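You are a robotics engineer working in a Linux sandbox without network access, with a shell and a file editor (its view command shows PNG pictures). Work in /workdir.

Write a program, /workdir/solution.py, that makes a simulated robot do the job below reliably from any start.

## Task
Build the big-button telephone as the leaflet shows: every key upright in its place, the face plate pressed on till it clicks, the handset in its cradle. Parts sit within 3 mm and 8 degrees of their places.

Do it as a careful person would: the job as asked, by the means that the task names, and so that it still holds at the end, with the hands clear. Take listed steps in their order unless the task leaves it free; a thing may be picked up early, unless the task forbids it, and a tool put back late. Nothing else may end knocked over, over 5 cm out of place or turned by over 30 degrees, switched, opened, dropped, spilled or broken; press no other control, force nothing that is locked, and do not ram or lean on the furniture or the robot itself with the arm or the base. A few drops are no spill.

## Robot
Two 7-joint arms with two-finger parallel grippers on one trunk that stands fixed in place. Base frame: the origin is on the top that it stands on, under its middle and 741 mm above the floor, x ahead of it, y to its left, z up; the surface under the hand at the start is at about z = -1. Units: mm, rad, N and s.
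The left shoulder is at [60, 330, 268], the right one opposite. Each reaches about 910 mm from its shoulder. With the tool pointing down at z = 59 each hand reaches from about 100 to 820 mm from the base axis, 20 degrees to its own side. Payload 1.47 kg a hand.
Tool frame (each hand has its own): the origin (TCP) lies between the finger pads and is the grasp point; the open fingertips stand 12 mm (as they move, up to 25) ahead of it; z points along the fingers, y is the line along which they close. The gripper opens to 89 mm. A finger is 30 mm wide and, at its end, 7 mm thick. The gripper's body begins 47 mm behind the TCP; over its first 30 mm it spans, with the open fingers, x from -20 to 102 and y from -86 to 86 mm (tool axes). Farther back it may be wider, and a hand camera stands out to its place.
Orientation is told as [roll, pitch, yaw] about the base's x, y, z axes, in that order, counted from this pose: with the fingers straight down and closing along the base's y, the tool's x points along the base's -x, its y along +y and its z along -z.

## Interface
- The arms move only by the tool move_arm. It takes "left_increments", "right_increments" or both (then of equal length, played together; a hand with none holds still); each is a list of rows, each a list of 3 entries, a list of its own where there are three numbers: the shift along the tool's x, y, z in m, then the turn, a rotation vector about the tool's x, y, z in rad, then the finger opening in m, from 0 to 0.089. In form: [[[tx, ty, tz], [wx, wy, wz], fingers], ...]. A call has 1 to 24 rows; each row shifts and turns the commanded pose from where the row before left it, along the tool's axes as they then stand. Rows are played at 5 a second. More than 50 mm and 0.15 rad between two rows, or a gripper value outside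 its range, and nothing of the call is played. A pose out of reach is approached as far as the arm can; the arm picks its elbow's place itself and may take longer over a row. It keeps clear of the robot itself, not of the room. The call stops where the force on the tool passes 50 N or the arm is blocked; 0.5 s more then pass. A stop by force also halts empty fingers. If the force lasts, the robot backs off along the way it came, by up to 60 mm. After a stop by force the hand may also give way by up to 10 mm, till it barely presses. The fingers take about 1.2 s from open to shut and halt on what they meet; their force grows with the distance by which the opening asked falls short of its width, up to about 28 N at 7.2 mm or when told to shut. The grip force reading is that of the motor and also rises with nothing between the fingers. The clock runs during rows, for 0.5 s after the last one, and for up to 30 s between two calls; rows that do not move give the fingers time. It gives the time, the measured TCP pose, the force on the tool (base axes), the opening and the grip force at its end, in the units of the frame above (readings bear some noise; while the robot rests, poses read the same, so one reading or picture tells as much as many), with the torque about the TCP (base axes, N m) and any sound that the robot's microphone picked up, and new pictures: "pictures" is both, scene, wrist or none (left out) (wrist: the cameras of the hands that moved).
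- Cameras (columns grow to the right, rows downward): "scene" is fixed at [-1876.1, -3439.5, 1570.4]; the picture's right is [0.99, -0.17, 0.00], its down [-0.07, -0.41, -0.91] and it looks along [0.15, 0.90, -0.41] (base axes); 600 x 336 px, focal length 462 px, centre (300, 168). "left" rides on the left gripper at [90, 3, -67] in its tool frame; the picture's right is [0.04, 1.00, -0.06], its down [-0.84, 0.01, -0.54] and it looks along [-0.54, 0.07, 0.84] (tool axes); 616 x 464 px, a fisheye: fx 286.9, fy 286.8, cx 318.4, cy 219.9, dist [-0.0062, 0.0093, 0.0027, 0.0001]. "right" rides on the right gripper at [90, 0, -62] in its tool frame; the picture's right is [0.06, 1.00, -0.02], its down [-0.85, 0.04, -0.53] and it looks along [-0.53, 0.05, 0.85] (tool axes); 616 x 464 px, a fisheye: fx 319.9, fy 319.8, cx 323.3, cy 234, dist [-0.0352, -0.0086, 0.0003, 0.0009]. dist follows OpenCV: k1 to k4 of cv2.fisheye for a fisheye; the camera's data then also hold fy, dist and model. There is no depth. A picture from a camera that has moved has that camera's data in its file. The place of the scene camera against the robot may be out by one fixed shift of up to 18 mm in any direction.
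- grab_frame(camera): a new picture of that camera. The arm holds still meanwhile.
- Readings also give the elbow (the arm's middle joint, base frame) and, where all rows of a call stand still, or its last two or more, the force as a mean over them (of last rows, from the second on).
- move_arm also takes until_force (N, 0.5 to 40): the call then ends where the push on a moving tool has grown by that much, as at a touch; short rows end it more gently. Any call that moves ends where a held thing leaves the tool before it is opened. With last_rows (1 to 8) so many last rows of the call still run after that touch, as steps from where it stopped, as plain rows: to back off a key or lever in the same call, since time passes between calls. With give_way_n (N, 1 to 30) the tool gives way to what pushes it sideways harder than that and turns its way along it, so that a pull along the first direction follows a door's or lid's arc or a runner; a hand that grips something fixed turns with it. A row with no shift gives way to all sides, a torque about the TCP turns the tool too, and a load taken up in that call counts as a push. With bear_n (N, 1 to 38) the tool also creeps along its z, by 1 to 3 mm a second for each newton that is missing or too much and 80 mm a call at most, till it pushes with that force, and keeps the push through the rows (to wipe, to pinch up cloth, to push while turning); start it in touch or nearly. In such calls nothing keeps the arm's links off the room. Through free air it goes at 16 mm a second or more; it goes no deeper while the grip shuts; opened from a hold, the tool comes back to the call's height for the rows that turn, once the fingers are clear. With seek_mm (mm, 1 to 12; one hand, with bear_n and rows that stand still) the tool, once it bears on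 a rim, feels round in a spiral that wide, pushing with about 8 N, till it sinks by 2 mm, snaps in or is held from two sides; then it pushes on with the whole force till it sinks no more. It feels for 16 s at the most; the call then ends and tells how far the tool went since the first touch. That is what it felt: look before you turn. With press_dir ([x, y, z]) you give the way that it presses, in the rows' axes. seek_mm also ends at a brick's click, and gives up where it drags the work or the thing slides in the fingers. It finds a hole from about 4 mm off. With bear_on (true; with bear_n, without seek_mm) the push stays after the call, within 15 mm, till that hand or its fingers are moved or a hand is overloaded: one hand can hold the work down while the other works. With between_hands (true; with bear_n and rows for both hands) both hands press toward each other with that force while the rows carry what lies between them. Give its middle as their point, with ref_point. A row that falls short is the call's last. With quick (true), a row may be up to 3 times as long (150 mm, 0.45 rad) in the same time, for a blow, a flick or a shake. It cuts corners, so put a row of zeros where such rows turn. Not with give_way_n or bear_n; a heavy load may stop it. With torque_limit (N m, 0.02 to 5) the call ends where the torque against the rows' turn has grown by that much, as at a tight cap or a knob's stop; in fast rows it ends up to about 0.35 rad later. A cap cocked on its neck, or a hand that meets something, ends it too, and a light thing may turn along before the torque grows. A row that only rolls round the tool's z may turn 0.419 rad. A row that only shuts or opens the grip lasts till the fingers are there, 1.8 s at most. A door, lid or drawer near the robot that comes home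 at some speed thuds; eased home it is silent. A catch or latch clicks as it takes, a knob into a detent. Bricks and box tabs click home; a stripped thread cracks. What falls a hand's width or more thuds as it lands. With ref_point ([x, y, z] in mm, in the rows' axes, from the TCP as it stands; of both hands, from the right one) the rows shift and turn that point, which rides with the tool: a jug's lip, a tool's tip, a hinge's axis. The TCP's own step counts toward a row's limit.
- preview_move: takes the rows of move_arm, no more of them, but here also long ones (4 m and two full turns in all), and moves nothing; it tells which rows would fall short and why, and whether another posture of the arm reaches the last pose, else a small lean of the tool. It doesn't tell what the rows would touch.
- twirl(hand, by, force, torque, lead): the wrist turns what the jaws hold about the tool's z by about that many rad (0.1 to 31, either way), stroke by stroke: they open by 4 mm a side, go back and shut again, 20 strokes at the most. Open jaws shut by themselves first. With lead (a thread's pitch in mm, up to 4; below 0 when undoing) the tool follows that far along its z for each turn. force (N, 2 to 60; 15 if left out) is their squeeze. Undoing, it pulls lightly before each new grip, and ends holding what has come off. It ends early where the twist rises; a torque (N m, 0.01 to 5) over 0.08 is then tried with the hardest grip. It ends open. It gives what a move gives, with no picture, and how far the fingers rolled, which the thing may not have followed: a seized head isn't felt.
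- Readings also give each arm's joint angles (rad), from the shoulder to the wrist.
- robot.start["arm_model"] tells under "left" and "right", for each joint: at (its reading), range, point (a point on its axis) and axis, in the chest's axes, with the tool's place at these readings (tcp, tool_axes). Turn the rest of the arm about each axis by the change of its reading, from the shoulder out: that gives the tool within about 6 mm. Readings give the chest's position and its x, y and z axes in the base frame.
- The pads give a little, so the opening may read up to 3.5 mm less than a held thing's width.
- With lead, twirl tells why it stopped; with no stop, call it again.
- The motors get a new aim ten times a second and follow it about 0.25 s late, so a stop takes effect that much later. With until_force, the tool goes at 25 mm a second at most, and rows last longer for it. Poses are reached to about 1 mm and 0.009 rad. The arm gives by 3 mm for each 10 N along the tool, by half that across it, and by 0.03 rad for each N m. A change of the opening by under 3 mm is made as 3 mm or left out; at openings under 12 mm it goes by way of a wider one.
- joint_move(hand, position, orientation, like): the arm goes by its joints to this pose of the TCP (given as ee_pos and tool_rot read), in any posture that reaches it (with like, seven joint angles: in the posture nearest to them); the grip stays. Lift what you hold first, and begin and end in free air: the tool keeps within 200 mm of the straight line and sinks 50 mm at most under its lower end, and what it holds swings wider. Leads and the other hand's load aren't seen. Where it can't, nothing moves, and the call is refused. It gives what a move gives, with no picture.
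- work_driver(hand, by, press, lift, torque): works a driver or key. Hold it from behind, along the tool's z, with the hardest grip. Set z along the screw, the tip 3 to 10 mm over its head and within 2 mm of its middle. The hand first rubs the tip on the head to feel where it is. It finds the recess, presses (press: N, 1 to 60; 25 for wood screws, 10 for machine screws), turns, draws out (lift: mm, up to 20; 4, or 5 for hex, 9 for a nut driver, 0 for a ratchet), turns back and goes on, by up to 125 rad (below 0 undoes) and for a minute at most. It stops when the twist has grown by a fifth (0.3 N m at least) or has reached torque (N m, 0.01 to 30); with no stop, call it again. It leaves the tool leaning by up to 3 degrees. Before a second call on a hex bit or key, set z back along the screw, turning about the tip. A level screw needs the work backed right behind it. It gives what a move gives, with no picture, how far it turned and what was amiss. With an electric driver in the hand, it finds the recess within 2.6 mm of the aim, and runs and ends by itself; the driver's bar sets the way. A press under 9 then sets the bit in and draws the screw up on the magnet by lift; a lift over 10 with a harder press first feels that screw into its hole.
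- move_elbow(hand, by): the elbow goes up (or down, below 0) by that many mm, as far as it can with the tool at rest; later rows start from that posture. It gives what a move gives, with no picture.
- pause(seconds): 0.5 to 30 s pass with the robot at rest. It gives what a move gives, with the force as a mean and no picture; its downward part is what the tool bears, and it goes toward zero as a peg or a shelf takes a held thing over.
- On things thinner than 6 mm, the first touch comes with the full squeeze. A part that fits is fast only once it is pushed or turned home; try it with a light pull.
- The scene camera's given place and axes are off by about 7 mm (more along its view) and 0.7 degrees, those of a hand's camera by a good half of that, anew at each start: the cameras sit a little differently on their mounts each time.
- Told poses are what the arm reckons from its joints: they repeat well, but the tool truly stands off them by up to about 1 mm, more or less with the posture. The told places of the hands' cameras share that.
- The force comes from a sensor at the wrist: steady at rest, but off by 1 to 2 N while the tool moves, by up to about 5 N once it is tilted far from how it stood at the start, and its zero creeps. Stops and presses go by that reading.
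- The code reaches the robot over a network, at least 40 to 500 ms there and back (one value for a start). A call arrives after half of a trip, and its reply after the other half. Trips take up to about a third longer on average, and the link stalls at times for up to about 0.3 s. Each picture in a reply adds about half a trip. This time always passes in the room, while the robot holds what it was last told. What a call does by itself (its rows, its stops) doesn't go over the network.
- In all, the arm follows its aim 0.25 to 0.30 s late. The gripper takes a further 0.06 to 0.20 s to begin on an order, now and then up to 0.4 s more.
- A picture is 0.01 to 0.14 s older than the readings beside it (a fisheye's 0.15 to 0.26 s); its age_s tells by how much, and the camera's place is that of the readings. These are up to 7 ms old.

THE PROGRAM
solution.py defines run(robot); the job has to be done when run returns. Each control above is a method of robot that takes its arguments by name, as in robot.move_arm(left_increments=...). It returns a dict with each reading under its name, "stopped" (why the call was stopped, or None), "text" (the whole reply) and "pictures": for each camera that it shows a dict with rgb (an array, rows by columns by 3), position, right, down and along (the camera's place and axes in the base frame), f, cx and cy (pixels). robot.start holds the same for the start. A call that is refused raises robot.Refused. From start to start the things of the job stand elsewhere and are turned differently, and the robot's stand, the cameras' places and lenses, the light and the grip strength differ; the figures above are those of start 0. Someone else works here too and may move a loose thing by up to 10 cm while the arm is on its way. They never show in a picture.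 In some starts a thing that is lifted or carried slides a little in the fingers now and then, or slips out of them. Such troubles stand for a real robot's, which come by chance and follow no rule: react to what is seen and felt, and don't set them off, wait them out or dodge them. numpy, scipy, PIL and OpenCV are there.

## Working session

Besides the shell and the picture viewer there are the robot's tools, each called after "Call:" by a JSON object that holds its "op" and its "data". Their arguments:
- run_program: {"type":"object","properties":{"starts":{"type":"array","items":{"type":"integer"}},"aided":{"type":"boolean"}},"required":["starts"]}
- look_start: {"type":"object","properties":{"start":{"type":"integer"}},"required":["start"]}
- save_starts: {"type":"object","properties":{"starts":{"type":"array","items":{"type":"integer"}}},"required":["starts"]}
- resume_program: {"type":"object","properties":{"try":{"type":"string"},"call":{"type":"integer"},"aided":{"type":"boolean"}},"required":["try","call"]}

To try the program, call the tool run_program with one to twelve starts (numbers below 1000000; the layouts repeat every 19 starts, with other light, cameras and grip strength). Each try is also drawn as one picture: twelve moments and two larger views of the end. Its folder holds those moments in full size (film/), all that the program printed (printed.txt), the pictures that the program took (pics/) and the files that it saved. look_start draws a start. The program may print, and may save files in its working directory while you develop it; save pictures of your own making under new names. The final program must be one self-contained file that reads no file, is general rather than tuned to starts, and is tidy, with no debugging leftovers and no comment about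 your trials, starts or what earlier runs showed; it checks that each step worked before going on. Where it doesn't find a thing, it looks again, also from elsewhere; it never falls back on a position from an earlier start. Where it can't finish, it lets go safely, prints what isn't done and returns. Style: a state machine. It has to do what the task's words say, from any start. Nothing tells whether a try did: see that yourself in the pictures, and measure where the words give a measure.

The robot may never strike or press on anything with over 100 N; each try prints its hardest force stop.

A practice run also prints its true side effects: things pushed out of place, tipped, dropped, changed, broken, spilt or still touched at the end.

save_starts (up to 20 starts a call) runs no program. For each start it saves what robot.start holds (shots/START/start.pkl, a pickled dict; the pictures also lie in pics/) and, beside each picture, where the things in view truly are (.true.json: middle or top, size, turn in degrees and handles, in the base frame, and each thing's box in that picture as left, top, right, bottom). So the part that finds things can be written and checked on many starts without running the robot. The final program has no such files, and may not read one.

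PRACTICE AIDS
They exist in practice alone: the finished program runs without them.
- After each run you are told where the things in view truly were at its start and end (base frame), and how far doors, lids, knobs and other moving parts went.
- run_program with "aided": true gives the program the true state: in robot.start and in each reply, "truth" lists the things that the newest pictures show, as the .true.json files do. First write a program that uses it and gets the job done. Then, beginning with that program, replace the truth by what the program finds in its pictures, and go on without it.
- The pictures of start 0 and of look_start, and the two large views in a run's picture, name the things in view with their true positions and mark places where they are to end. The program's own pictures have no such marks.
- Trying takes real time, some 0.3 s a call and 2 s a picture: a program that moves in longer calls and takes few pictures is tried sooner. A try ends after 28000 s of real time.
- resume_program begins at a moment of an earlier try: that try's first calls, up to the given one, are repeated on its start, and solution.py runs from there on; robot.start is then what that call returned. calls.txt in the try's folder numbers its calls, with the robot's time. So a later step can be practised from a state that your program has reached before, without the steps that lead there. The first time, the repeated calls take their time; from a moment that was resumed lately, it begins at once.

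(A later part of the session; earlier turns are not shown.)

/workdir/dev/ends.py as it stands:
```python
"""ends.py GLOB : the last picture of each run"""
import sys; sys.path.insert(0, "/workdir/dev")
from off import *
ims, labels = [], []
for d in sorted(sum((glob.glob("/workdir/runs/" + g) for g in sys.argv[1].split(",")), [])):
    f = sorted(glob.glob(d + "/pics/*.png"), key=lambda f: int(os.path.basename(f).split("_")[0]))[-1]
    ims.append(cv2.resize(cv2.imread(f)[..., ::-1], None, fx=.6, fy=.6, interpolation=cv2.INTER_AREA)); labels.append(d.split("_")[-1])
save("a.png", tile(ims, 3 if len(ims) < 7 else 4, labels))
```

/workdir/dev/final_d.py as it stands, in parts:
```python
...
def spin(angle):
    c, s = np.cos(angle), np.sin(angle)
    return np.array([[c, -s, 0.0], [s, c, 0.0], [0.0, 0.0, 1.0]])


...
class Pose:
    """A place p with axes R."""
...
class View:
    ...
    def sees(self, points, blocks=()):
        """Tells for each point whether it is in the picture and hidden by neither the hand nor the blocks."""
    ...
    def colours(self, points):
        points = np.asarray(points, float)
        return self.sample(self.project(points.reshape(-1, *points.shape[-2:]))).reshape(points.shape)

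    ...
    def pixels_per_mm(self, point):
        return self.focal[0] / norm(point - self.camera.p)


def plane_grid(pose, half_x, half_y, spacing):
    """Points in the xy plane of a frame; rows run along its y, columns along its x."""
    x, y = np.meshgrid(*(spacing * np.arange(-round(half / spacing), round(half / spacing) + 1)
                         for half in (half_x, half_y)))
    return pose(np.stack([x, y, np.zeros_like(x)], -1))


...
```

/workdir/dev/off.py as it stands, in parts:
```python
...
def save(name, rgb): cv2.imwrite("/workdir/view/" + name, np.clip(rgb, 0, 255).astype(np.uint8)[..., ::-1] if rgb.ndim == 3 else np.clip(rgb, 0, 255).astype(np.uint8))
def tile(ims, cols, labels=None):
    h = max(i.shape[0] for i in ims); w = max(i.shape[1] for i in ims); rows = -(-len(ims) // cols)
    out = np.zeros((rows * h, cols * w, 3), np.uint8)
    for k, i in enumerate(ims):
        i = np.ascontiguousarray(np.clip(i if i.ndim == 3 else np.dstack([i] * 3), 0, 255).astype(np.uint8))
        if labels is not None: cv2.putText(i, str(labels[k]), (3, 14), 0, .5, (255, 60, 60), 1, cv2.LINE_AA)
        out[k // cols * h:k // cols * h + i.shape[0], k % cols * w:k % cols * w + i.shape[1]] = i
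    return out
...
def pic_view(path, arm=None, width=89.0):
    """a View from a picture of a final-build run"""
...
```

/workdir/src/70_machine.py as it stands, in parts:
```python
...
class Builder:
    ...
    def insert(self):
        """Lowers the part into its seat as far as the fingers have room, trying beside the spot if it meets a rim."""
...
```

Call:
{"op": "run_program", "data": {"starts": [9088,9168,9188,9208,9228,9248]}}

```text
start 9088: the program ran to its end; ended at 1042 s after 604 calls; force stops 0; side effects: none; picture: runs/053_start9088/film.png
truly, at the start (base frame, mm): telephone circuit board middle [484.0, -220.0, 10.0], turned -141.0 degrees; display module middle [376.0, -427.0, 7.0], turned -103.0 degrees; speaker capsule middle [433.0, 262.0, 4.0], turned -108.0 degrees; one keycap middle [331.0, -169.0, 5.0], turned 71.0 degrees; two keycap middle [456.0, 95.0, 5.0], turned 52.0 degrees; three keycap middle [226.0, -317.0, 5.0], turned -153.0 degrees; four keycap middle [199.0, -258.0, -2.0], turned 42.0 degrees; five keycap middle [443.0, -408.0, 5.0], turned 137.0 degrees; six keycap middle [335.0, -231.0, 5.0], turned 55.0 degrees; seven keycap middle [299.0, -425.0, 5.0], turned 79.0 degrees; eight keycap middle [518.0, -425.0, 5.0], turned 128.0 degrees; nine keycap middle [273.0, -224.0, 5.0], turned -146.0 degrees; star keycap middle [223.0, -129.0, 5.0], turned 32.0 degrees; zero keycap middle [389.0, -144.0, 5.0], turned 132.0 degrees; hash keycap middle [136.0, -272.0, -2.0], turned -99.0 degrees; cordless handset middle [314.0, 410.0, 16.0], turned -117.0 degrees
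truly, at the end (base frame, mm): display module middle [387.0, -23.0, 19.0], turned -86.0 degrees; speaker capsule middle [324.0, 71.0, 25.0], turned -110.0 degrees; one keycap middle [334.0, 4.0, 27.0], turned -85.0 degrees; two keycap middle [335.0, -27.0, 27.0], turned -85.0 degrees; three keycap middle [339.0, -59.0, 27.0], turned -85.0 degrees; four keycap middle [309.0, 2.0, 27.0], turned -85.0 degrees; five keycap middle [312.0, -29.0, 27.0], turned -85.0 degrees; six keycap middle [314.0, -60.0, 27.0], turned -85.0 degrees; seven keycap middle [284.0, 1.0, 27.0], turned -86.0 degrees; eight keycap middle [287.0, -31.0, 27.0], turned -85.0 degrees; nine keycap middle [289.0, -62.0, 27.0], turned -85.0 degrees; star keycap middle [260.0, -1.0, 27.0], turned -85.0 degrees; zero keycap middle [262.0, -33.0, 27.0], turned -85.0 degrees; hash keycap middle [265.0, -64.0, 27.0], turned -86.0 degrees; cordless handset middle [324.0, 71.0, 32.0], turned 95.0 degrees; face plate middle [332.0, -27.0, 28.0], turned -86.0 degrees
key 8, align: stopped in row 14 (right hand): the held thing left the tool; the commanded pose is now the measured one

start 9168: the program ran to its end; ended at 856 s after 552 calls; force stops 0; side effects: none; picture: runs/053_start9168/film.png
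truly, at the start (base frame, mm): telephone circuit board middle [487.0, -116.0, 13.0], turned 96.0 degrees; display module middle [353.0, -270.0, 10.0], turned -47.0 degrees; speaker capsule middle [502.0, 353.0, 7.0], turned -45.0 degrees; one keycap middle [336.0, -335.0, 9.0], turned -144.0 degrees; two keycap middle [506.0, 32.0, 9.0], turned 71.0 degrees; three keycap middle [376.0, -131.0, 9.0], turned 5.0 degrees; four keycap middle [266.0, -119.0, 9.0], turned -176.0 degrees; five keycap middle [552.0, -250.0, 1.0], turned -175.0 degrees; six keycap middle [269.0, -159.0, 9.0], turned -103.0 degrees; seven keycap middle [292.0, -335.0, 9.0], turned 151.0 degrees; eight keycap middle [478.0, 91.0, 9.0], turned 16.0 degrees; nine keycap middle [292.0, -79.0, 9.0], turned 146.0 degrees; star keycap middle [362.0, -66.0, 9.0], turned 95.0 degrees; zero keycap middle [198.0, -125.0, 6.0], turned -147.0 degrees; hash keycap middle [241.0, -289.0, 9.0], turned -42.0 degrees; cordless handset middle [414.0, 438.0, 22.0], turned -92.0 degrees
truly, at the end (base frame, mm): telephone circuit board middle [395.0, 78.0, 16.0], turned -90.0 degrees; display module middle [395.0, 78.0, 22.0], turned -90.0 degrees; speaker capsule middle [339.0, 180.0, 28.0], turned -81.0 degrees; one keycap middle [344.0, 110.0, 31.0], turned -90.0 degrees; two keycap middle [344.0, 78.0, 31.0], turned -89.0 degrees; three keycap middle [345.0, 47.0, 31.0], turned -90.0 degrees; four keycap middle [319.0, 110.0, 31.0], turned -90.0 degrees; five keycap middle [319.0, 78.0, 31.0], turned -90.0 degrees; six keycap middle [320.0, 46.0, 31.0], turned -89.0 degrees; seven keycap middle [294.0, 110.0, 31.0], turned -90.0 degrees; eight keycap middle [294.0, 77.0, 31.0], turned -90.0 degrees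; nine keycap middle [295.0, 46.0, 31.0], turned -90.0 degrees; star keycap middle [269.0, 109.0, 31.0], turned -90.0 degrees; zero keycap middle [269.0, 77.0, 31.0], turned -90.0 degrees; hash keycap middle [270.0, 45.0, 31.0], turned -90.0 degrees; cordless handset middle [339.0, 179.0, 35.0], turned -90.0 degrees
key 8, pick: it has moved

start 9188: the program ran to its end; ended at 1084 s after 661 calls; force stops 0; side effects: none; picture: runs/053_start9188/film.png
truly, at the start (base frame, mm): telephone circuit board middle [437.0, -189.0, 11.0], turned -98.0 degrees; display module middle [356.0, -283.0, 8.0], turned 164.0 degrees; speaker capsule middle [481.0, 294.0, 5.0], turned -105.0 degrees; one keycap middle [268.0, -378.0, 7.0], turned 56.0 degrees; two keycap middle [195.0, -192.0, 7.0], turned 66.0 degrees; three keycap middle [273.0, -105.0, 7.0], turned 53.0 degrees; four keycap middle [478.0, 16.0, 7.0], turned -140.0 degrees; five keycap middle [505.0, -262.0, 4.0], turned -141.0 degrees; six keycap middle [284.0, -153.0, 7.0], turned 129.0 degrees; seven keycap middle [397.0, -390.0, 7.0], turned 113.0 degrees; eight keycap middle [258.0, -245.0, 7.0], turned -60.0 degrees; nine keycap middle [329.0, -182.0, 7.0], turned 151.0 degrees; star keycap middle [476.0, -45.0, 7.0], turned -73.0 degrees; zero keycap middle [192.0, -393.0, 7.0], turned 120.0 degrees; hash keycap middle [184.0, -318.0, 7.0], turned -135.0 degrees; cordless handset middle [317.0, 374.0, 20.0], turned -77.0 degrees
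truly, at the end (base frame, mm): display module middle [366.0, 13.0, 20.0], turned -91.0 degrees; one keycap middle [315.0, 45.0, 28.0], turned -91.0 degrees; two keycap middle [314.0, 13.0, 29.0], turned -91.0 degrees; three keycap middle [314.0, -19.0, 28.0], turned -91.0 degrees; four keycap middle [290.0, 44.0, 28.0], turned -91.0 degrees; five keycap middle [290.0, 13.0, 28.0], turned -91.0 degrees; six keycap middle [289.0, -18.0, 28.0], turned -91.0 degrees; seven keycap middle [265.0, 45.0, 28.0], turned -91.0 degrees; eight keycap middle [265.0, 13.0, 28.0], turned -91.0 degrees; nine keycap middle [265.0, -18.0, 28.0], turned -91.0 degrees; star keycap middle [240.0, 45.0, 28.0], turned -91.0 degrees; zero keycap middle [240.0, 13.0, 28.0], turned -91.0 degrees; hash keycap middle [240.0, -18.0, 28.0], turned -91.0 degrees; cordless handset middle [311.0, 112.0, 33.0], turned -91.0 degrees; face plate middle [310.0, 13.0, 29.0], turned -91.0 degrees; price card middle [591.0, -657.0, 153.0], turned -101.0 degrees
key 1, pick: it has moved
key 5, align: stopped in row 11 (right hand): the held thing left the tool; the commanded pose is now the measured one

start 9208: the program ran to its end; ended at 949 s after 592 calls; force stops 0; side effects: none; picture: runs/053_start9208/film.png
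truly, at the start (base frame, mm): telephone circuit board middle [433.0, -87.0, 15.0], turned 100.0 degrees; display module middle [422.0, -206.0, 12.0], turned -87.0 degrees; speaker capsule middle [477.0, 353.0, 9.0], turned 142.0 degrees; one keycap middle [514.0, -256.0, 7.0], turned -98.0 degrees; two keycap middle [364.0, -239.0, 11.0], turned 17.0 degrees; three keycap middle [445.0, 147.0, 11.0], turned -114.0 degrees; four keycap middle [169.0, -290.0, 3.0], turned -90.0 degrees; five keycap middle [327.0, -113.0, 11.0], turned -105.0 degrees; six keycap middle [475.0, 14.0, 11.0], turned 43.0 degrees; seven keycap middle [210.0, -183.0, 11.0], turned 134.0 degrees; eight keycap middle [305.0, -49.0, 11.0], turned -122.0 degrees; nine keycap middle [174.0, -79.0, 8.0], turned 3.0 degrees; star keycap middle [259.0, -76.0, 11.0], turned -3.0 degrees; zero keycap middle [272.0, -238.0, 11.0], turned -135.0 degrees; hash keycap middle [129.0, -236.0, 3.0], turned 157.0 degrees; cordless handset middle [274.0, 516.0, 21.0], turned -129.0 degrees
truly, at the end (base frame, mm): display module middle [357.0, 98.0, 24.0], turned -88.0 degrees; speaker capsule middle [300.0, 194.0, 30.0], turned 114.0 degrees; one keycap middle [306.0, 127.0, 32.0], turned -88.0 degrees; two keycap middle [307.0, 96.0, 32.0], turned -87.0 degrees; three keycap middle [309.0, 65.0, 32.0], turned -88.0 degrees; four keycap middle [282.0, 125.0, 32.0], turned -88.0 degrees; five keycap middle [283.0, 95.0, 32.0], turned -87.0 degrees; six keycap middle [284.0, 64.0, 32.0], turned -87.0 degrees; seven keycap middle [258.0, 124.0, 32.0], turned -88.0 degrees; eight keycap middle [259.0, 94.0, 32.0], turned -88.0 degrees; nine keycap middle [260.0, 63.0, 32.0], turned -88.0 degrees; star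 keycap middle [234.0, 123.0, 32.0], turned -88.0 degrees; zero keycap middle [235.0, 93.0, 32.0], turned -88.0 degrees; hash keycap middle [236.0, 62.0, 32.0], turned -88.0 degrees; cordless handset middle [299.0, 194.0, 37.0], turned 92.0 degrees; face plate middle [303.0, 96.0, 33.0], turned -88.0 degrees

start 9228: the program ran to its end; ended at 1000 s after 569 calls; force stops 0; side effects: none; picture: runs/053_start9228/film.png
truly, at the start (base frame, mm): telephone circuit board middle [496.0, -189.0, 14.0], turned 88.0 degrees; display module middle [470.0, -320.0, 11.0], turned 108.0 degrees; speaker capsule middle [213.0, -321.0, 7.0], turned -26.0 degrees; one keycap middle [271.0, -307.0, 9.0], turned -14.0 degrees; two keycap middle [414.0, -153.0, 9.0], turned 33.0 degrees; three keycap middle [488.0, -57.0, 9.0], turned 77.0 degrees; four keycap middle [210.0, -382.0, 9.0], turned -149.0 degrees; five keycap middle [240.0, -143.0, 9.0], turned -36.0 degrees; six keycap middle [544.0, 278.0, 9.0], turned -180.0 degrees; seven keycap middle [453.0, -93.0, 9.0], turned -51.0 degrees; eight keycap middle [298.0, -386.0, 9.0], turned -143.0 degrees; nine keycap middle [425.0, -210.0, 9.0], turned 35.0 degrees; star keycap middle [437.0, -362.0, 9.0], turned 85.0 degrees; zero keycap middle [382.0, -181.0, 9.0], turned -130.0 degrees; hash keycap middle [286.0, -172.0, 9.0], turned -79.0 degrees; cordless handset middle [356.0, 381.0, 22.0], turned -88.0 degrees
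truly, at the end (base frame, mm): display module middle [407.0, 8.0, 23.0], turned 87.0 degrees; speaker capsule middle [355.0, 115.0, 29.0], turned 19.0 degrees; one keycap middle [356.0, 43.0, 31.0], turned -92.0 degrees; two keycap middle [354.0, 10.0, 32.0], turned -92.0 degrees; three keycap middle [353.0, -22.0, 31.0], turned -92.0 degrees; four keycap middle [330.0, 44.0, 31.0], turned -93.0 degrees; five keycap middle [329.0, 11.0, 31.0], turned -93.0 degrees; six keycap middle [327.0, -21.0, 31.0], turned -92.0 degrees; seven keycap middle [305.0, 45.0, 31.0], turned -93.0 degrees; eight keycap middle [303.0, 13.0, 31.0], turned -93.0 degrees; nine keycap middle [302.0, -19.0, 31.0], turned -92.0 degrees; star keycap middle [279.0, 47.0, 31.0], turned -92.0 degrees; zero keycap middle [277.0, 14.0, 31.0], turned -92.0 degrees; hash keycap middle [276.0, -18.0, 31.0], turned -92.0 degrees; cordless handset middle [355.0, 113.0, 36.0], turned -93.0 degrees; face plate middle [350.0, 11.0, 32.0], turned -92.0 degrees

start 9248: the program ran to its end; ended at 909 s after 584 calls; force stops 0; side effects: none; picture: runs/053_start9248/film.png
truly, at the start (base frame, mm): telephone circuit board middle [487.0, -168.0, 15.0], turned 34.0 degrees; display module middle [420.0, -377.0, 14.0], turned 0.0 degrees; speaker capsule middle [521.0, 324.0, 11.0], turned 82.0 degrees; one keycap middle [522.0, -373.0, 12.0], turned -87.0 degrees; two keycap middle [380.0, -67.0, 12.0], turned -29.0 degrees; three keycap middle [293.0, -229.0, 12.0], turned 78.0 degrees; four keycap middle [479.0, -14.0, 12.0], turned -148.0 degrees; five keycap middle [213.0, -18.0, 12.0], turned -38.0 degrees; six keycap middle [366.0, -155.0, 12.0], turned -4.0 degrees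; seven keycap middle [261.0, -358.0, 12.0], turned 40.0 degrees; eight keycap middle [357.0, -369.0, 12.0], turned 109.0 degrees; nine keycap middle [484.0, 48.0, 12.0], turned 172.0 degrees; star keycap middle [221.0, -373.0, 12.0], turned 42.0 degrees; zero keycap middle [142.0, -171.0, 4.0], turned 89.0 degrees; hash keycap middle [214.0, -246.0, 12.0], turned 81.0 degrees; cordless handset middle [384.0, 466.0, 23.0], turned 177.0 degrees
truly, at the end (base frame, mm): display module middle [396.0, 32.0, 26.0], turned 88.0 degrees; speaker capsule middle [342.0, 137.0, 32.0], turned 50.0 degrees; one keycap middle [345.0, 66.0, 35.0], turned -92.0 degrees; two keycap middle [343.0, 34.0, 35.0], turned -92.0 degrees; three keycap middle [343.0, 2.0, 35.0], turned -92.0 degrees; four keycap middle [319.0, 67.0, 35.0], turned -92.0 degrees; five keycap middle [318.0, 35.0, 35.0], turned -92.0 degrees; six keycap middle [317.0, 3.0, 35.0], turned -92.0 degrees; seven keycap middle [294.0, 68.0, 35.0], turned -92.0 degrees; eight keycap middle [293.0, 36.0, 35.0], turned -92.0 degrees; nine keycap middle [292.0, 3.0, 35.0], turned -92.0 degrees; star keycap middle [268.0, 68.0, 35.0], turned -92.0 degrees; zero keycap middle [267.0, 36.0, 35.0], turned -92.0 degrees; hash keycap middle [266.0, 3.0, 35.0], turned -92.0 degrees; cordless handset middle [342.0, 138.0, 40.0], turned 88.0 degrees; face plate middle [339.0, 34.0, 36.0], turned -92.0 degrees
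key 8, pick: it has moved
```

```bash
cd /workdir; python3 dev/ends.py '053*'
```

```text
(no output)
```

View /workdir/view/a.png

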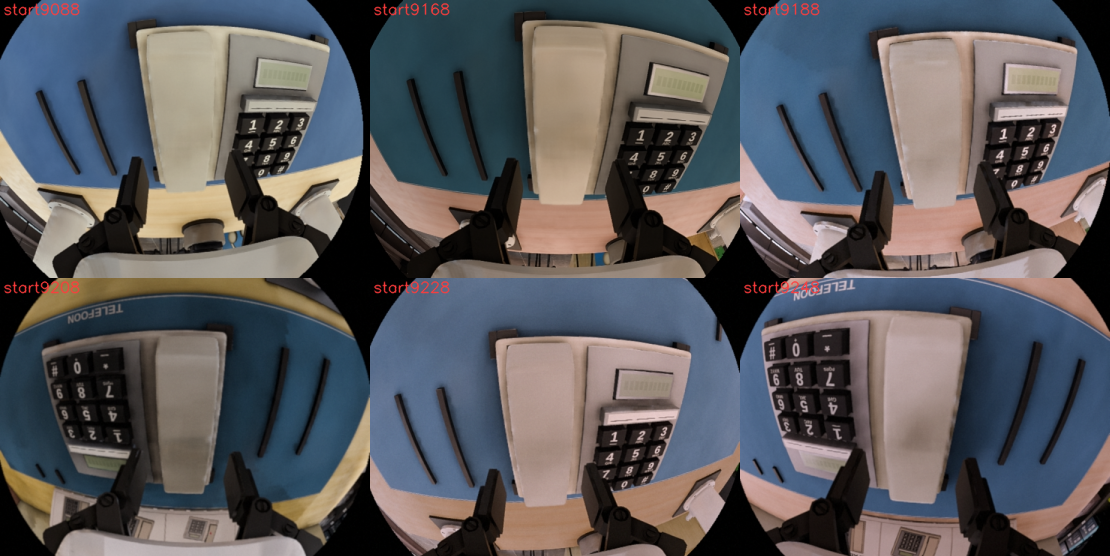

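Call:
{"op": "run_program", "data": {"starts": [9268,9288,9308,9328,9348,9368]}}

```text
start 9268: the program ran to its end; ended at 1126 s after 580 calls; force stops 0; side effects: none; picture: runs/054_start9268/film.png
truly, at the start (base frame, mm): telephone circuit board middle [467.0, -31.0, 10.0], turned 81.0 degrees; display module middle [384.0, -202.0, 7.0], turned -10.0 degrees; speaker capsule middle [458.0, 444.0, 4.0], turned 43.0 degrees; one keycap middle [271.0, -152.0, 5.0], turned -17.0 degrees; two keycap middle [349.0, -23.0, 5.0], turned -157.0 degrees; three keycap middle [449.0, 102.0, 5.0], turned 175.0 degrees; four keycap middle [170.0, -74.0, 1.0], turned -109.0 degrees; five keycap middle [240.0, -214.0, 5.0], turned 104.0 degrees; six keycap middle [400.0, -148.0, 5.0], turned -94.0 degrees; seven keycap middle [167.0, -217.0, -3.0], turned 69.0 degrees; eight keycap middle [411.0, -3.0, 5.0], turned 0.0 degrees; nine keycap middle [173.0, 79.0, 1.0], turned -107.0 degrees; star keycap middle [398.0, 38.0, 5.0], turned -49.0 degrees; zero keycap middle [67.0, -124.0, -3.0], turned -18.0 degrees; hash keycap middle [322.0, -232.0, 5.0], turned -38.0 degrees; cordless handset middle [426.0, 529.0, 18.0], turned 105.0 degrees
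truly, at the end (base frame, mm): display module middle [377.0, 166.0, 18.0], turned 89.0 degrees; speaker capsule middle [323.0, 268.0, 25.0], turned 12.0 degrees; one keycap middle [326.0, 199.0, 27.0], turned -91.0 degrees; two keycap middle [325.0, 168.0, 27.0], turned -91.0 degrees; three keycap middle [325.0, 136.0, 27.0], turned -91.0 degrees; four keycap middle [301.0, 200.0, 27.0], turned -91.0 degrees; five keycap middle [301.0, 167.0, 27.0], turned -91.0 degrees; six keycap middle [300.0, 136.0, 27.0], turned -91.0 degrees; seven keycap middle [276.0, 199.0, 27.0], turned -91.0 degrees; eight keycap middle [276.0, 168.0, 27.0], turned -91.0 degrees; nine keycap middle [275.0, 137.0, 27.0], turned -91.0 degrees; star keycap middle [251.0, 200.0, 27.0], turned -91.0 degrees; zero keycap middle [251.0, 168.0, 27.0], turned -91.0 degrees; hash keycap middle [250.0, 136.0, 27.0], turned -91.0 degrees; cordless handset middle [323.0, 267.0, 32.0], turned 89.0 degrees; face plate middle [321.0, 167.0, 28.0], turned -91.0 degrees
key 2, pick: it has moved

start 9288: the program ran to its end; ended at 1126 s after 558 calls; force stops 0; side effects: none; picture: runs/054_start9288/film.png
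truly, at the start (base frame, mm): telephone circuit board middle [456.0, -189.0, 18.0], turned 68.0 degrees; display module middle [494.0, -320.0, 15.0], turned 146.0 degrees; speaker capsule middle [511.0, 298.0, 11.0], turned 57.0 degrees; one keycap middle [448.0, 51.0, 13.0], turned 87.0 degrees; two keycap middle [473.0, 119.0, 13.0], turned -178.0 degrees; three keycap middle [348.0, -107.0, 13.0], turned 106.0 degrees; four keycap middle [203.0, -366.0, 13.0], turned 4.0 degrees; five keycap middle [378.0, -231.0, 13.0], turned 164.0 degrees; six keycap middle [246.0, -387.0, 13.0], turned 71.0 degrees; seven keycap middle [488.0, -55.0, 13.0], turned -17.0 degrees; eight keycap middle [438.0, -402.0, 13.0], turned -176.0 degrees; nine keycap middle [223.0, -243.0, 13.0], turned -98.0 degrees; star keycap middle [185.0, -206.0, 13.0], turned 7.0 degrees; zero keycap middle [222.0, -97.0, 13.0], turned -6.0 degrees; hash keycap middle [188.0, -316.0, 13.0], turned -161.0 degrees; cordless handset middle [367.0, 386.0, 26.0], turned 85.0 degrees
truly, at the end (base frame, mm): telephone circuit board middle [367.0, 10.0, 21.0], turned -92.0 degrees; display module middle [367.0, 11.0, 26.0], turned -92.0 degrees; speaker capsule middle [315.0, 114.0, 33.0], turned 20.0 degrees; one keycap middle [317.0, 45.0, 35.0], turned -91.0 degrees; two keycap middle [316.0, 13.0, 35.0], turned -92.0 degrees; three keycap middle [315.0, -19.0, 35.0], turned -92.0 degrees; four keycap middle [292.0, 45.0, 35.0], turned -91.0 degrees; five keycap middle [291.0, 12.0, 35.0], turned -91.0 degrees; six keycap middle [290.0, -20.0, 35.0], turned -91.0 degrees; seven keycap middle [267.0, 45.0, 35.0], turned -92.0 degrees; eight keycap middle [266.0, 14.0, 35.0], turned -92.0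 degrees; nine keycap middle [265.0, -19.0, 35.0], turned -91.0 degrees; star keycap middle [241.0, 46.0, 35.0], turned -91.0 degrees; zero keycap middle [240.0, 14.0, 35.0], turned -91.0 degrees; hash keycap middle [240.0, -18.0, 35.0], turned -91.0 degrees; cordless handset middle [315.0, 114.0, 40.0], turned 89.0 degrees

start 9308: the program ran to its end; ended at 1006 s after 579 calls; force stops 0; side effects: none; picture: runs/054_start9308/film.png
truly, at the start (base frame, mm): telephone circuit board middle [479.0, -125.0, 13.0], turned -147.0 degrees; display module middle [449.0, -229.0, 12.0], turned -164.0 degrees; speaker capsule middle [436.0, 417.0, 8.0], turned -116.0 degrees; one keycap middle [554.0, -252.0, 6.0], turned -134.0 degrees; two keycap middle [356.0, -27.0, 10.0], turned -141.0 degrees; three keycap middle [211.0, -312.0, 10.0], turned 129.0 degrees; four keycap middle [373.0, -311.0, 10.0], turned 64.0 degrees; five keycap middle [478.0, 117.0, 10.0], turned -43.0 degrees; six keycap middle [514.0, 0.0, 10.0], turned -113.0 degrees; seven keycap middle [114.0, -191.0, 2.0], turned -161.0 degrees; eight keycap middle [274.0, -255.0, 10.0], turned -101.0 degrees; nine keycap middle [78.0, 32.0, 2.0], turned 78.0 degrees; star keycap middle [324.0, -75.0, 10.0], turned -151.0 degrees; zero keycap middle [289.0, -335.0, 10.0], turned -54.0 degrees; hash keycap middle [154.0, -124.0, 2.0], turned -79.0 degrees; cordless handset middle [328.0, 484.0, 21.0], turned -180.0 degrees
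truly, at the end (base frame, mm): display module middle [385.0, 72.0, 24.0], turned -87.0 degrees; speaker capsule middle [324.0, 172.0, 30.0], turned -169.0 degrees; one keycap middle [332.0, 102.0, 32.0], turned -88.0 degrees; two keycap middle [333.0, 70.0, 33.0], turned -87.0 degrees; three keycap middle [335.0, 37.0, 32.0], turned -87.0 degrees; four keycap middle [307.0, 101.0, 32.0], turned -88.0 degrees; five keycap middle [308.0, 69.0, 32.0], turned -87.0 degrees; six keycap middle [310.0, 37.0, 32.0], turned -88.0 degrees; seven keycap middle [281.0, 99.0, 32.0], turned -87.0 degrees; eight keycap middle [283.0, 67.0, 32.0], turned -87.0 degrees; nine keycap middle [284.0, 35.0, 32.0], turned -87.0 degrees; star keycap middle [256.0, 98.0, 32.0], turned -88.0 degrees; zero keycap middle [257.0, 66.0, 32.0], turned -87.0 degrees; hash keycap middle [259.0, 34.0, 32.0], turned -87.0 degrees; cordless handset middle [324.0, 172.0, 37.0], turned 93.0 degrees; face plate middle [329.0, 70.0, 33.0], turned -87.0 degrees

start 9328: the program ran to its end; ended at 969 s after 579 calls; force stops 0; side effects: none; picture: runs/054_start9328/film.png
truly, at the start (base frame, mm): telephone circuit board middle [419.0, -92.0, 16.0], turned -92.0 degrees; display module middle [438.0, -245.0, 14.0], turned -127.0 degrees; speaker capsule middle [365.0, 358.0, 10.0], turned -20.0 degrees; one keycap middle [250.0, -29.0, 12.0], turned 38.0 degrees; two keycap middle [314.0, -319.0, 12.0], turned -11.0 degrees; three keycap middle [329.0, -106.0, 12.0], turned -67.0 degrees; four keycap middle [366.0, -238.0, 12.0], turned -117.0 degrees; five keycap middle [276.0, -272.0, 12.0], turned -125.0 degrees; six keycap middle [424.0, 100.0, 12.0], turned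 -43.0 degrees; seven keycap middle [129.0, -145.0, 4.0], turned 125.0 degrees; eight keycap middle [190.0, -74.0, 12.0], turned 151.0 degrees; nine keycap middle [125.0, 15.0, 4.0], turned 27.0 degrees; star keycap middle [395.0, 162.0, 12.0], turned 134.0 degrees; zero keycap middle [-20.0, -216.0, 4.0], turned 20.0 degrees; hash keycap middle [240.0, -110.0, 12.0], turned -157.0 degrees; cordless handset middle [295.0, 517.0, 22.0], turned -27.0 degrees
truly, at the end (base frame, mm): display module middle [328.0, 85.0, 25.0], turned -89.0 degrees; speaker capsule middle [272.0, 183.0, 31.0], turned -56.0 degrees; one keycap middle [277.0, 115.0, 33.0], turned -88.0 degrees; two keycap middle [278.0, 84.0, 33.0], turned -89.0 degrees; three keycap middle [279.0, 53.0, 33.0], turned -88.0 degrees; four keycap middle [253.0, 115.0, 33.0], turned -89.0 degrees; five keycap middle [253.0, 83.0, 33.0], turned -89.0 degrees; six keycap middle [254.0, 52.0, 33.0], turned -89.0 degrees; seven keycap middle [228.0, 114.0, 33.0], turned -89.0 degrees; eight keycap middle [229.0, 82.0, 33.0], turned -89.0 degrees; nine keycap middle [230.0, 51.0, 33.0], turned -89.0 degrees; star keycap middle [204.0, 113.0, 33.0], turned -89.0 degrees; zero keycap middle [204.0, 82.0, 33.0], turned -89.0 degrees; hash keycap middle [205.0, 51.0, 33.0], turned -89.0 degrees; cordless handset middle [272.0, 183.0, 38.0], turned -89.0 degrees; face plate middle [274.0, 84.0, 34.0], turned -88.0 degrees

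start 9348: the program ran to its end; ended at 898 s after 546 calls; force stops 0; side effects: none; picture: runs/054_start9348/film.png
truly, at the start (base frame, mm): telephone circuit board middle [476.0, -147.0, 17.0], turned -19.0 degrees; display module middle [397.0, -328.0, 16.0], turned -27.0 degrees; speaker capsule middle [470.0, 373.0, 12.0], turned 16.0 degrees; one keycap middle [539.0, -314.0, 12.0], turned 22.0 degrees; two keycap middle [265.0, -230.0, 14.0], turned -93.0 degrees; three keycap middle [392.0, -199.0, 14.0], turned 173.0 degrees; four keycap middle [262.0, -369.0, 14.0], turned 69.0 degrees; five keycap middle [316.0, -86.0, 14.0], turned 67.0 degrees; six keycap middle [290.0, -151.0, 14.0], turned -22.0 degrees; seven keycap middle [230.0, -323.0, 14.0], turned 142.0 degrees; eight keycap middle [417.0, -71.0, 14.0], turned 132.0 degrees; nine keycap middle [185.0, -69.0, 6.0], turned 90.0 degrees; star keycap middle [393.0, -159.0, 14.0], turned 108.0 degrees; zero keycap middle [337.0, -154.0, 14.0], turned -93.0 degrees; hash keycap middle [219.0, -207.0, 14.0], turned -108.0 degrees; cordless handset middle [353.0, 469.0, 27.0], turned -70.0 degrees
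truly, at the end (base frame, mm): display module middle [389.0, 47.0, 27.0], turned 91.0 degrees; speaker capsule middle [331.0, 148.0, 34.0], turned -19.0 degrees; one keycap middle [337.0, 79.0, 36.0], turned -90.0 degrees; two keycap middle [337.0, 46.0, 36.0], turned -89.0 degrees; three keycap middle [338.0, 14.0, 36.0], turned -89.0 degrees; four keycap middle [312.0, 78.0, 36.0], turned -89.0 degrees; five keycap middle [312.0, 46.0, 36.0], turned -89.0 degrees; six keycap middle [313.0, 14.0, 36.0], turned -89.0 degrees; seven keycap middle [287.0, 77.0, 36.0], turned -89.0 degrees; eight keycap middle [287.0, 45.0, 36.0], turned -89.0 degrees; nine keycap middle [288.0, 14.0, 36.0], turned -89.0 degrees; star keycap middle [262.0, 77.0, 36.0], turned -89.0 degrees; zero keycap middle [262.0, 45.0, 36.0], turned -90.0 degrees; hash keycap middle [263.0, 13.0, 36.0], turned -89.0 degrees; cordless handset middle [332.0, 149.0, 41.0], turned -89.0 degrees; face plate middle [333.0, 47.0, 37.0], turned -89.0 degrees

start 9368: the program ran to its end; ended at 1133 s after 597 calls; force stops 0; side effects: none; picture: runs/054_start9368/film.png
truly, at the start (base frame, mm): telephone circuit board middle [462.0, -174.0, 17.0], turned 93.0 degrees; display module middle [411.0, -297.0, 15.0], turned -170.0 degrees; speaker capsule middle [536.0, 252.0, 11.0], turned -141.0 degrees; one keycap middle [179.0, -285.0, 13.0], turned 88.0 degrees; two keycap middle [478.0, -359.0, 13.0], turned 76.0 degrees; three keycap middle [265.0, -285.0, 13.0], turned 43.0 degrees; four keycap middle [310.0, -238.0, 13.0], turned -42.0 degrees; five keycap middle [361.0, -391.0, 13.0], turned -122.0 degrees; six keycap middle [454.0, -89.0, 13.0], turned -59.0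 degrees; seven keycap middle [102.0, -174.0, 5.0], turned 29.0 degrees; eight keycap middle [302.0, -163.0, 13.0], turned 122.0 degrees; nine keycap middle [203.0, -105.0, 13.0], turned 85.0 degrees; star keycap middle [217.0, -380.0, 13.0], turned -125.0 degrees; zero keycap middle [406.0, -202.0, 13.0], turned 133.0 degrees; hash keycap middle [479.0, 149.0, 13.0], turned 11.0 degrees; cordless handset middle [442.0, 360.0, 26.0], turned -94.0 degrees
truly, at the end (base frame, mm): display module middle [393.0, -14.0, 26.0], turned -97.0 degrees; speaker capsule middle [352.0, 89.0, 32.0], turned 175.0 degrees; one keycap middle [348.0, 22.0, 34.0], turned -97.0 degrees; two keycap middle [344.0, -7.0, 34.0], turned -97.0 degrees; three keycap middle [340.0, -38.0, 34.0], turned -97.0 degrees; four keycap middle [324.0, 25.0, 34.0], turned -97.0 degrees; five keycap middle [320.0, -4.0, 34.0], turned -97.0 degrees; six keycap middle [316.0, -35.0, 34.0], turned -97.0 degrees; seven keycap middle [300.0, 28.0, 34.0], turned -97.0 degrees; eight keycap middle [296.0, -2.0, 34.0], turned -97.0 degrees; nine keycap middle [292.0, -33.0, 34.0], turned -97.0 degrees; star keycap middle [276.0, 31.0, 34.0], turned -97.0 degrees; zero keycap middle [272.0, 1.0, 34.0], turned -97.0 degrees; hash keycap middle [268.0, -30.0, 34.0], turned -97.0 degrees; cordless handset middle [351.0, 91.0, 39.0], turned -97.0 degrees; face plate middle [340.0, -7.0, 35.0], turned -97.0 degrees
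circuit board, align: stopped in row 16 (right hand): the held thing left the tool; the commanded pose is now the measured one
```

```bash
cd /workdir && python3 - <<'E'
import sys; sys.path.insert(0, "/workdir/dev")
from off import *
F = sorted(glob.glob("runs/053_start9188/pics/*.png"), key=lambda f: int(os.path.basename(f).split("_")[0]))
F = [F[-5], F[-2]]
save("b.png", tile([cv2.resize(cv2.imread(f)[..., ::-1], None, fx=.7, fy=.7, interpolation=cv2.INTER_AREA) for f in F], 2, [os.path.basename(f) for f in F]))
E
```

```text
(no output)
```

View /workdir/view/b.png

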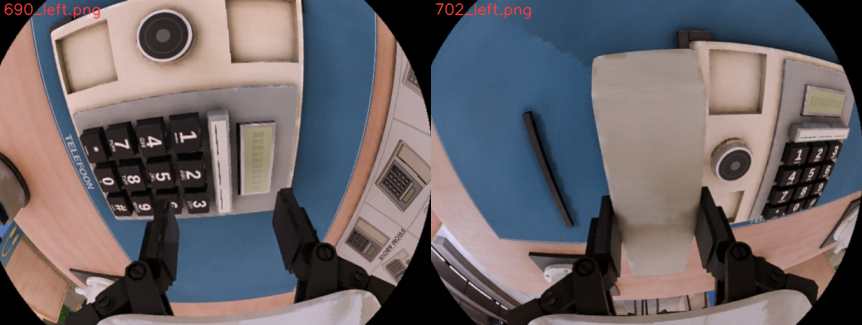

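```bash
cd /workdir; python3 dev/ends.py '054*'; cmp solution.py dev/final_d.py && cmp solution.py runs/054_start9368/solution.py && echo same; grep -l "Not done" runs/05[34]*/printed.txt; python3 - <<'E'
import sys; sys.path.insert(0, "/workdir/dev")
from off import *
ims, labels = [], []
for run, c, yaw in (("049_start8304", (391, -14, 17), -97), ("054_start9368", (392, -14, 17), -97)):
    P = Pose(c, spin(np.radians(yaw))); best = []
    for f in sorted(glob.glob(f"runs/{run}/pics/*t.png"))[10:32]:
        v = pic_view(f, width=60.0); g = plane_grid(P, 52, 25, 2.0); col = v.colours(g)
        best.append((np.mean((col[..., 1] > 1.25 * col[..., 0]) & (col[..., 1] > 1.1 * col[..., 2])) * v.sees(g).mean() * min(v.pixels_per_mm(P.p), 1.6), f, v))
    _, f, v = max(best, key=lambda e: e[0]); ims.append(1.6 * v.colours(plane_grid(P, 65, 40, .25))[::-1]); labels.append(run[-4:] + " " + os.path.basename(f))
save("b.png", tile(ims, 2, labels))
E
```

```text
same
```

View /workdir/view/a.png

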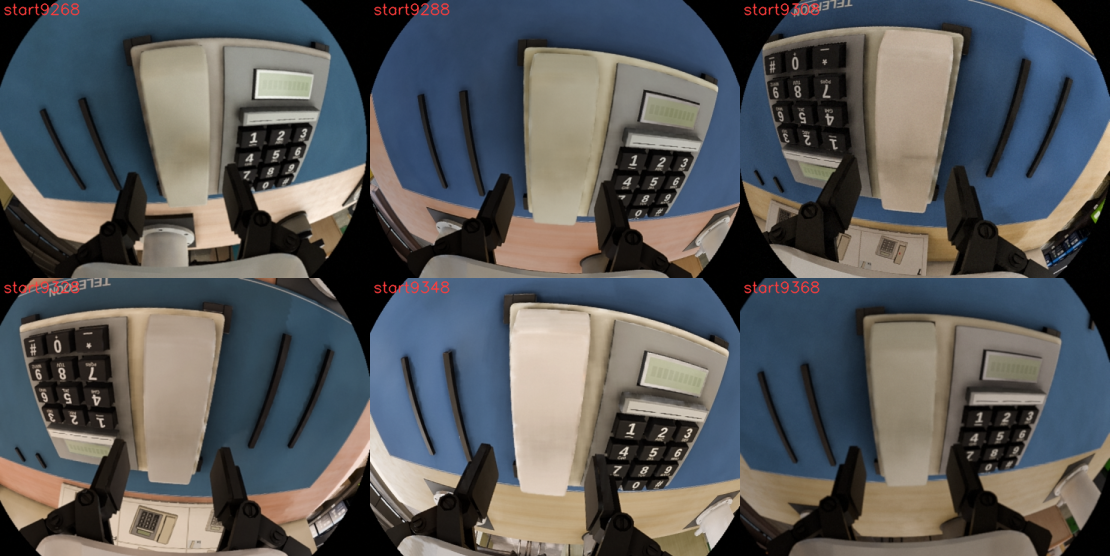

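View /workdir/view/b.png

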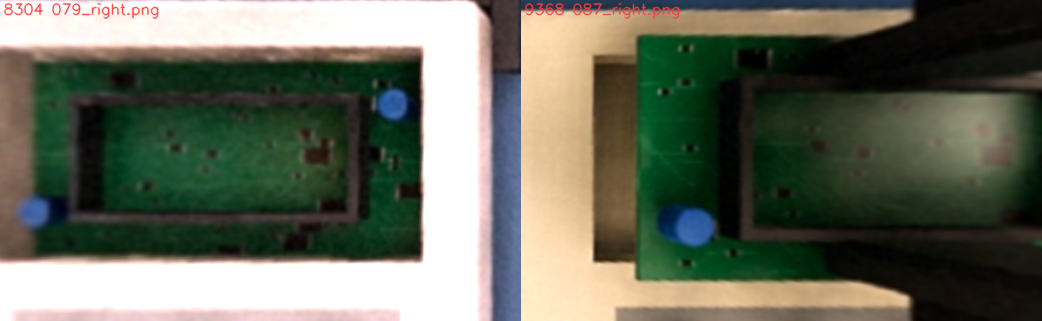

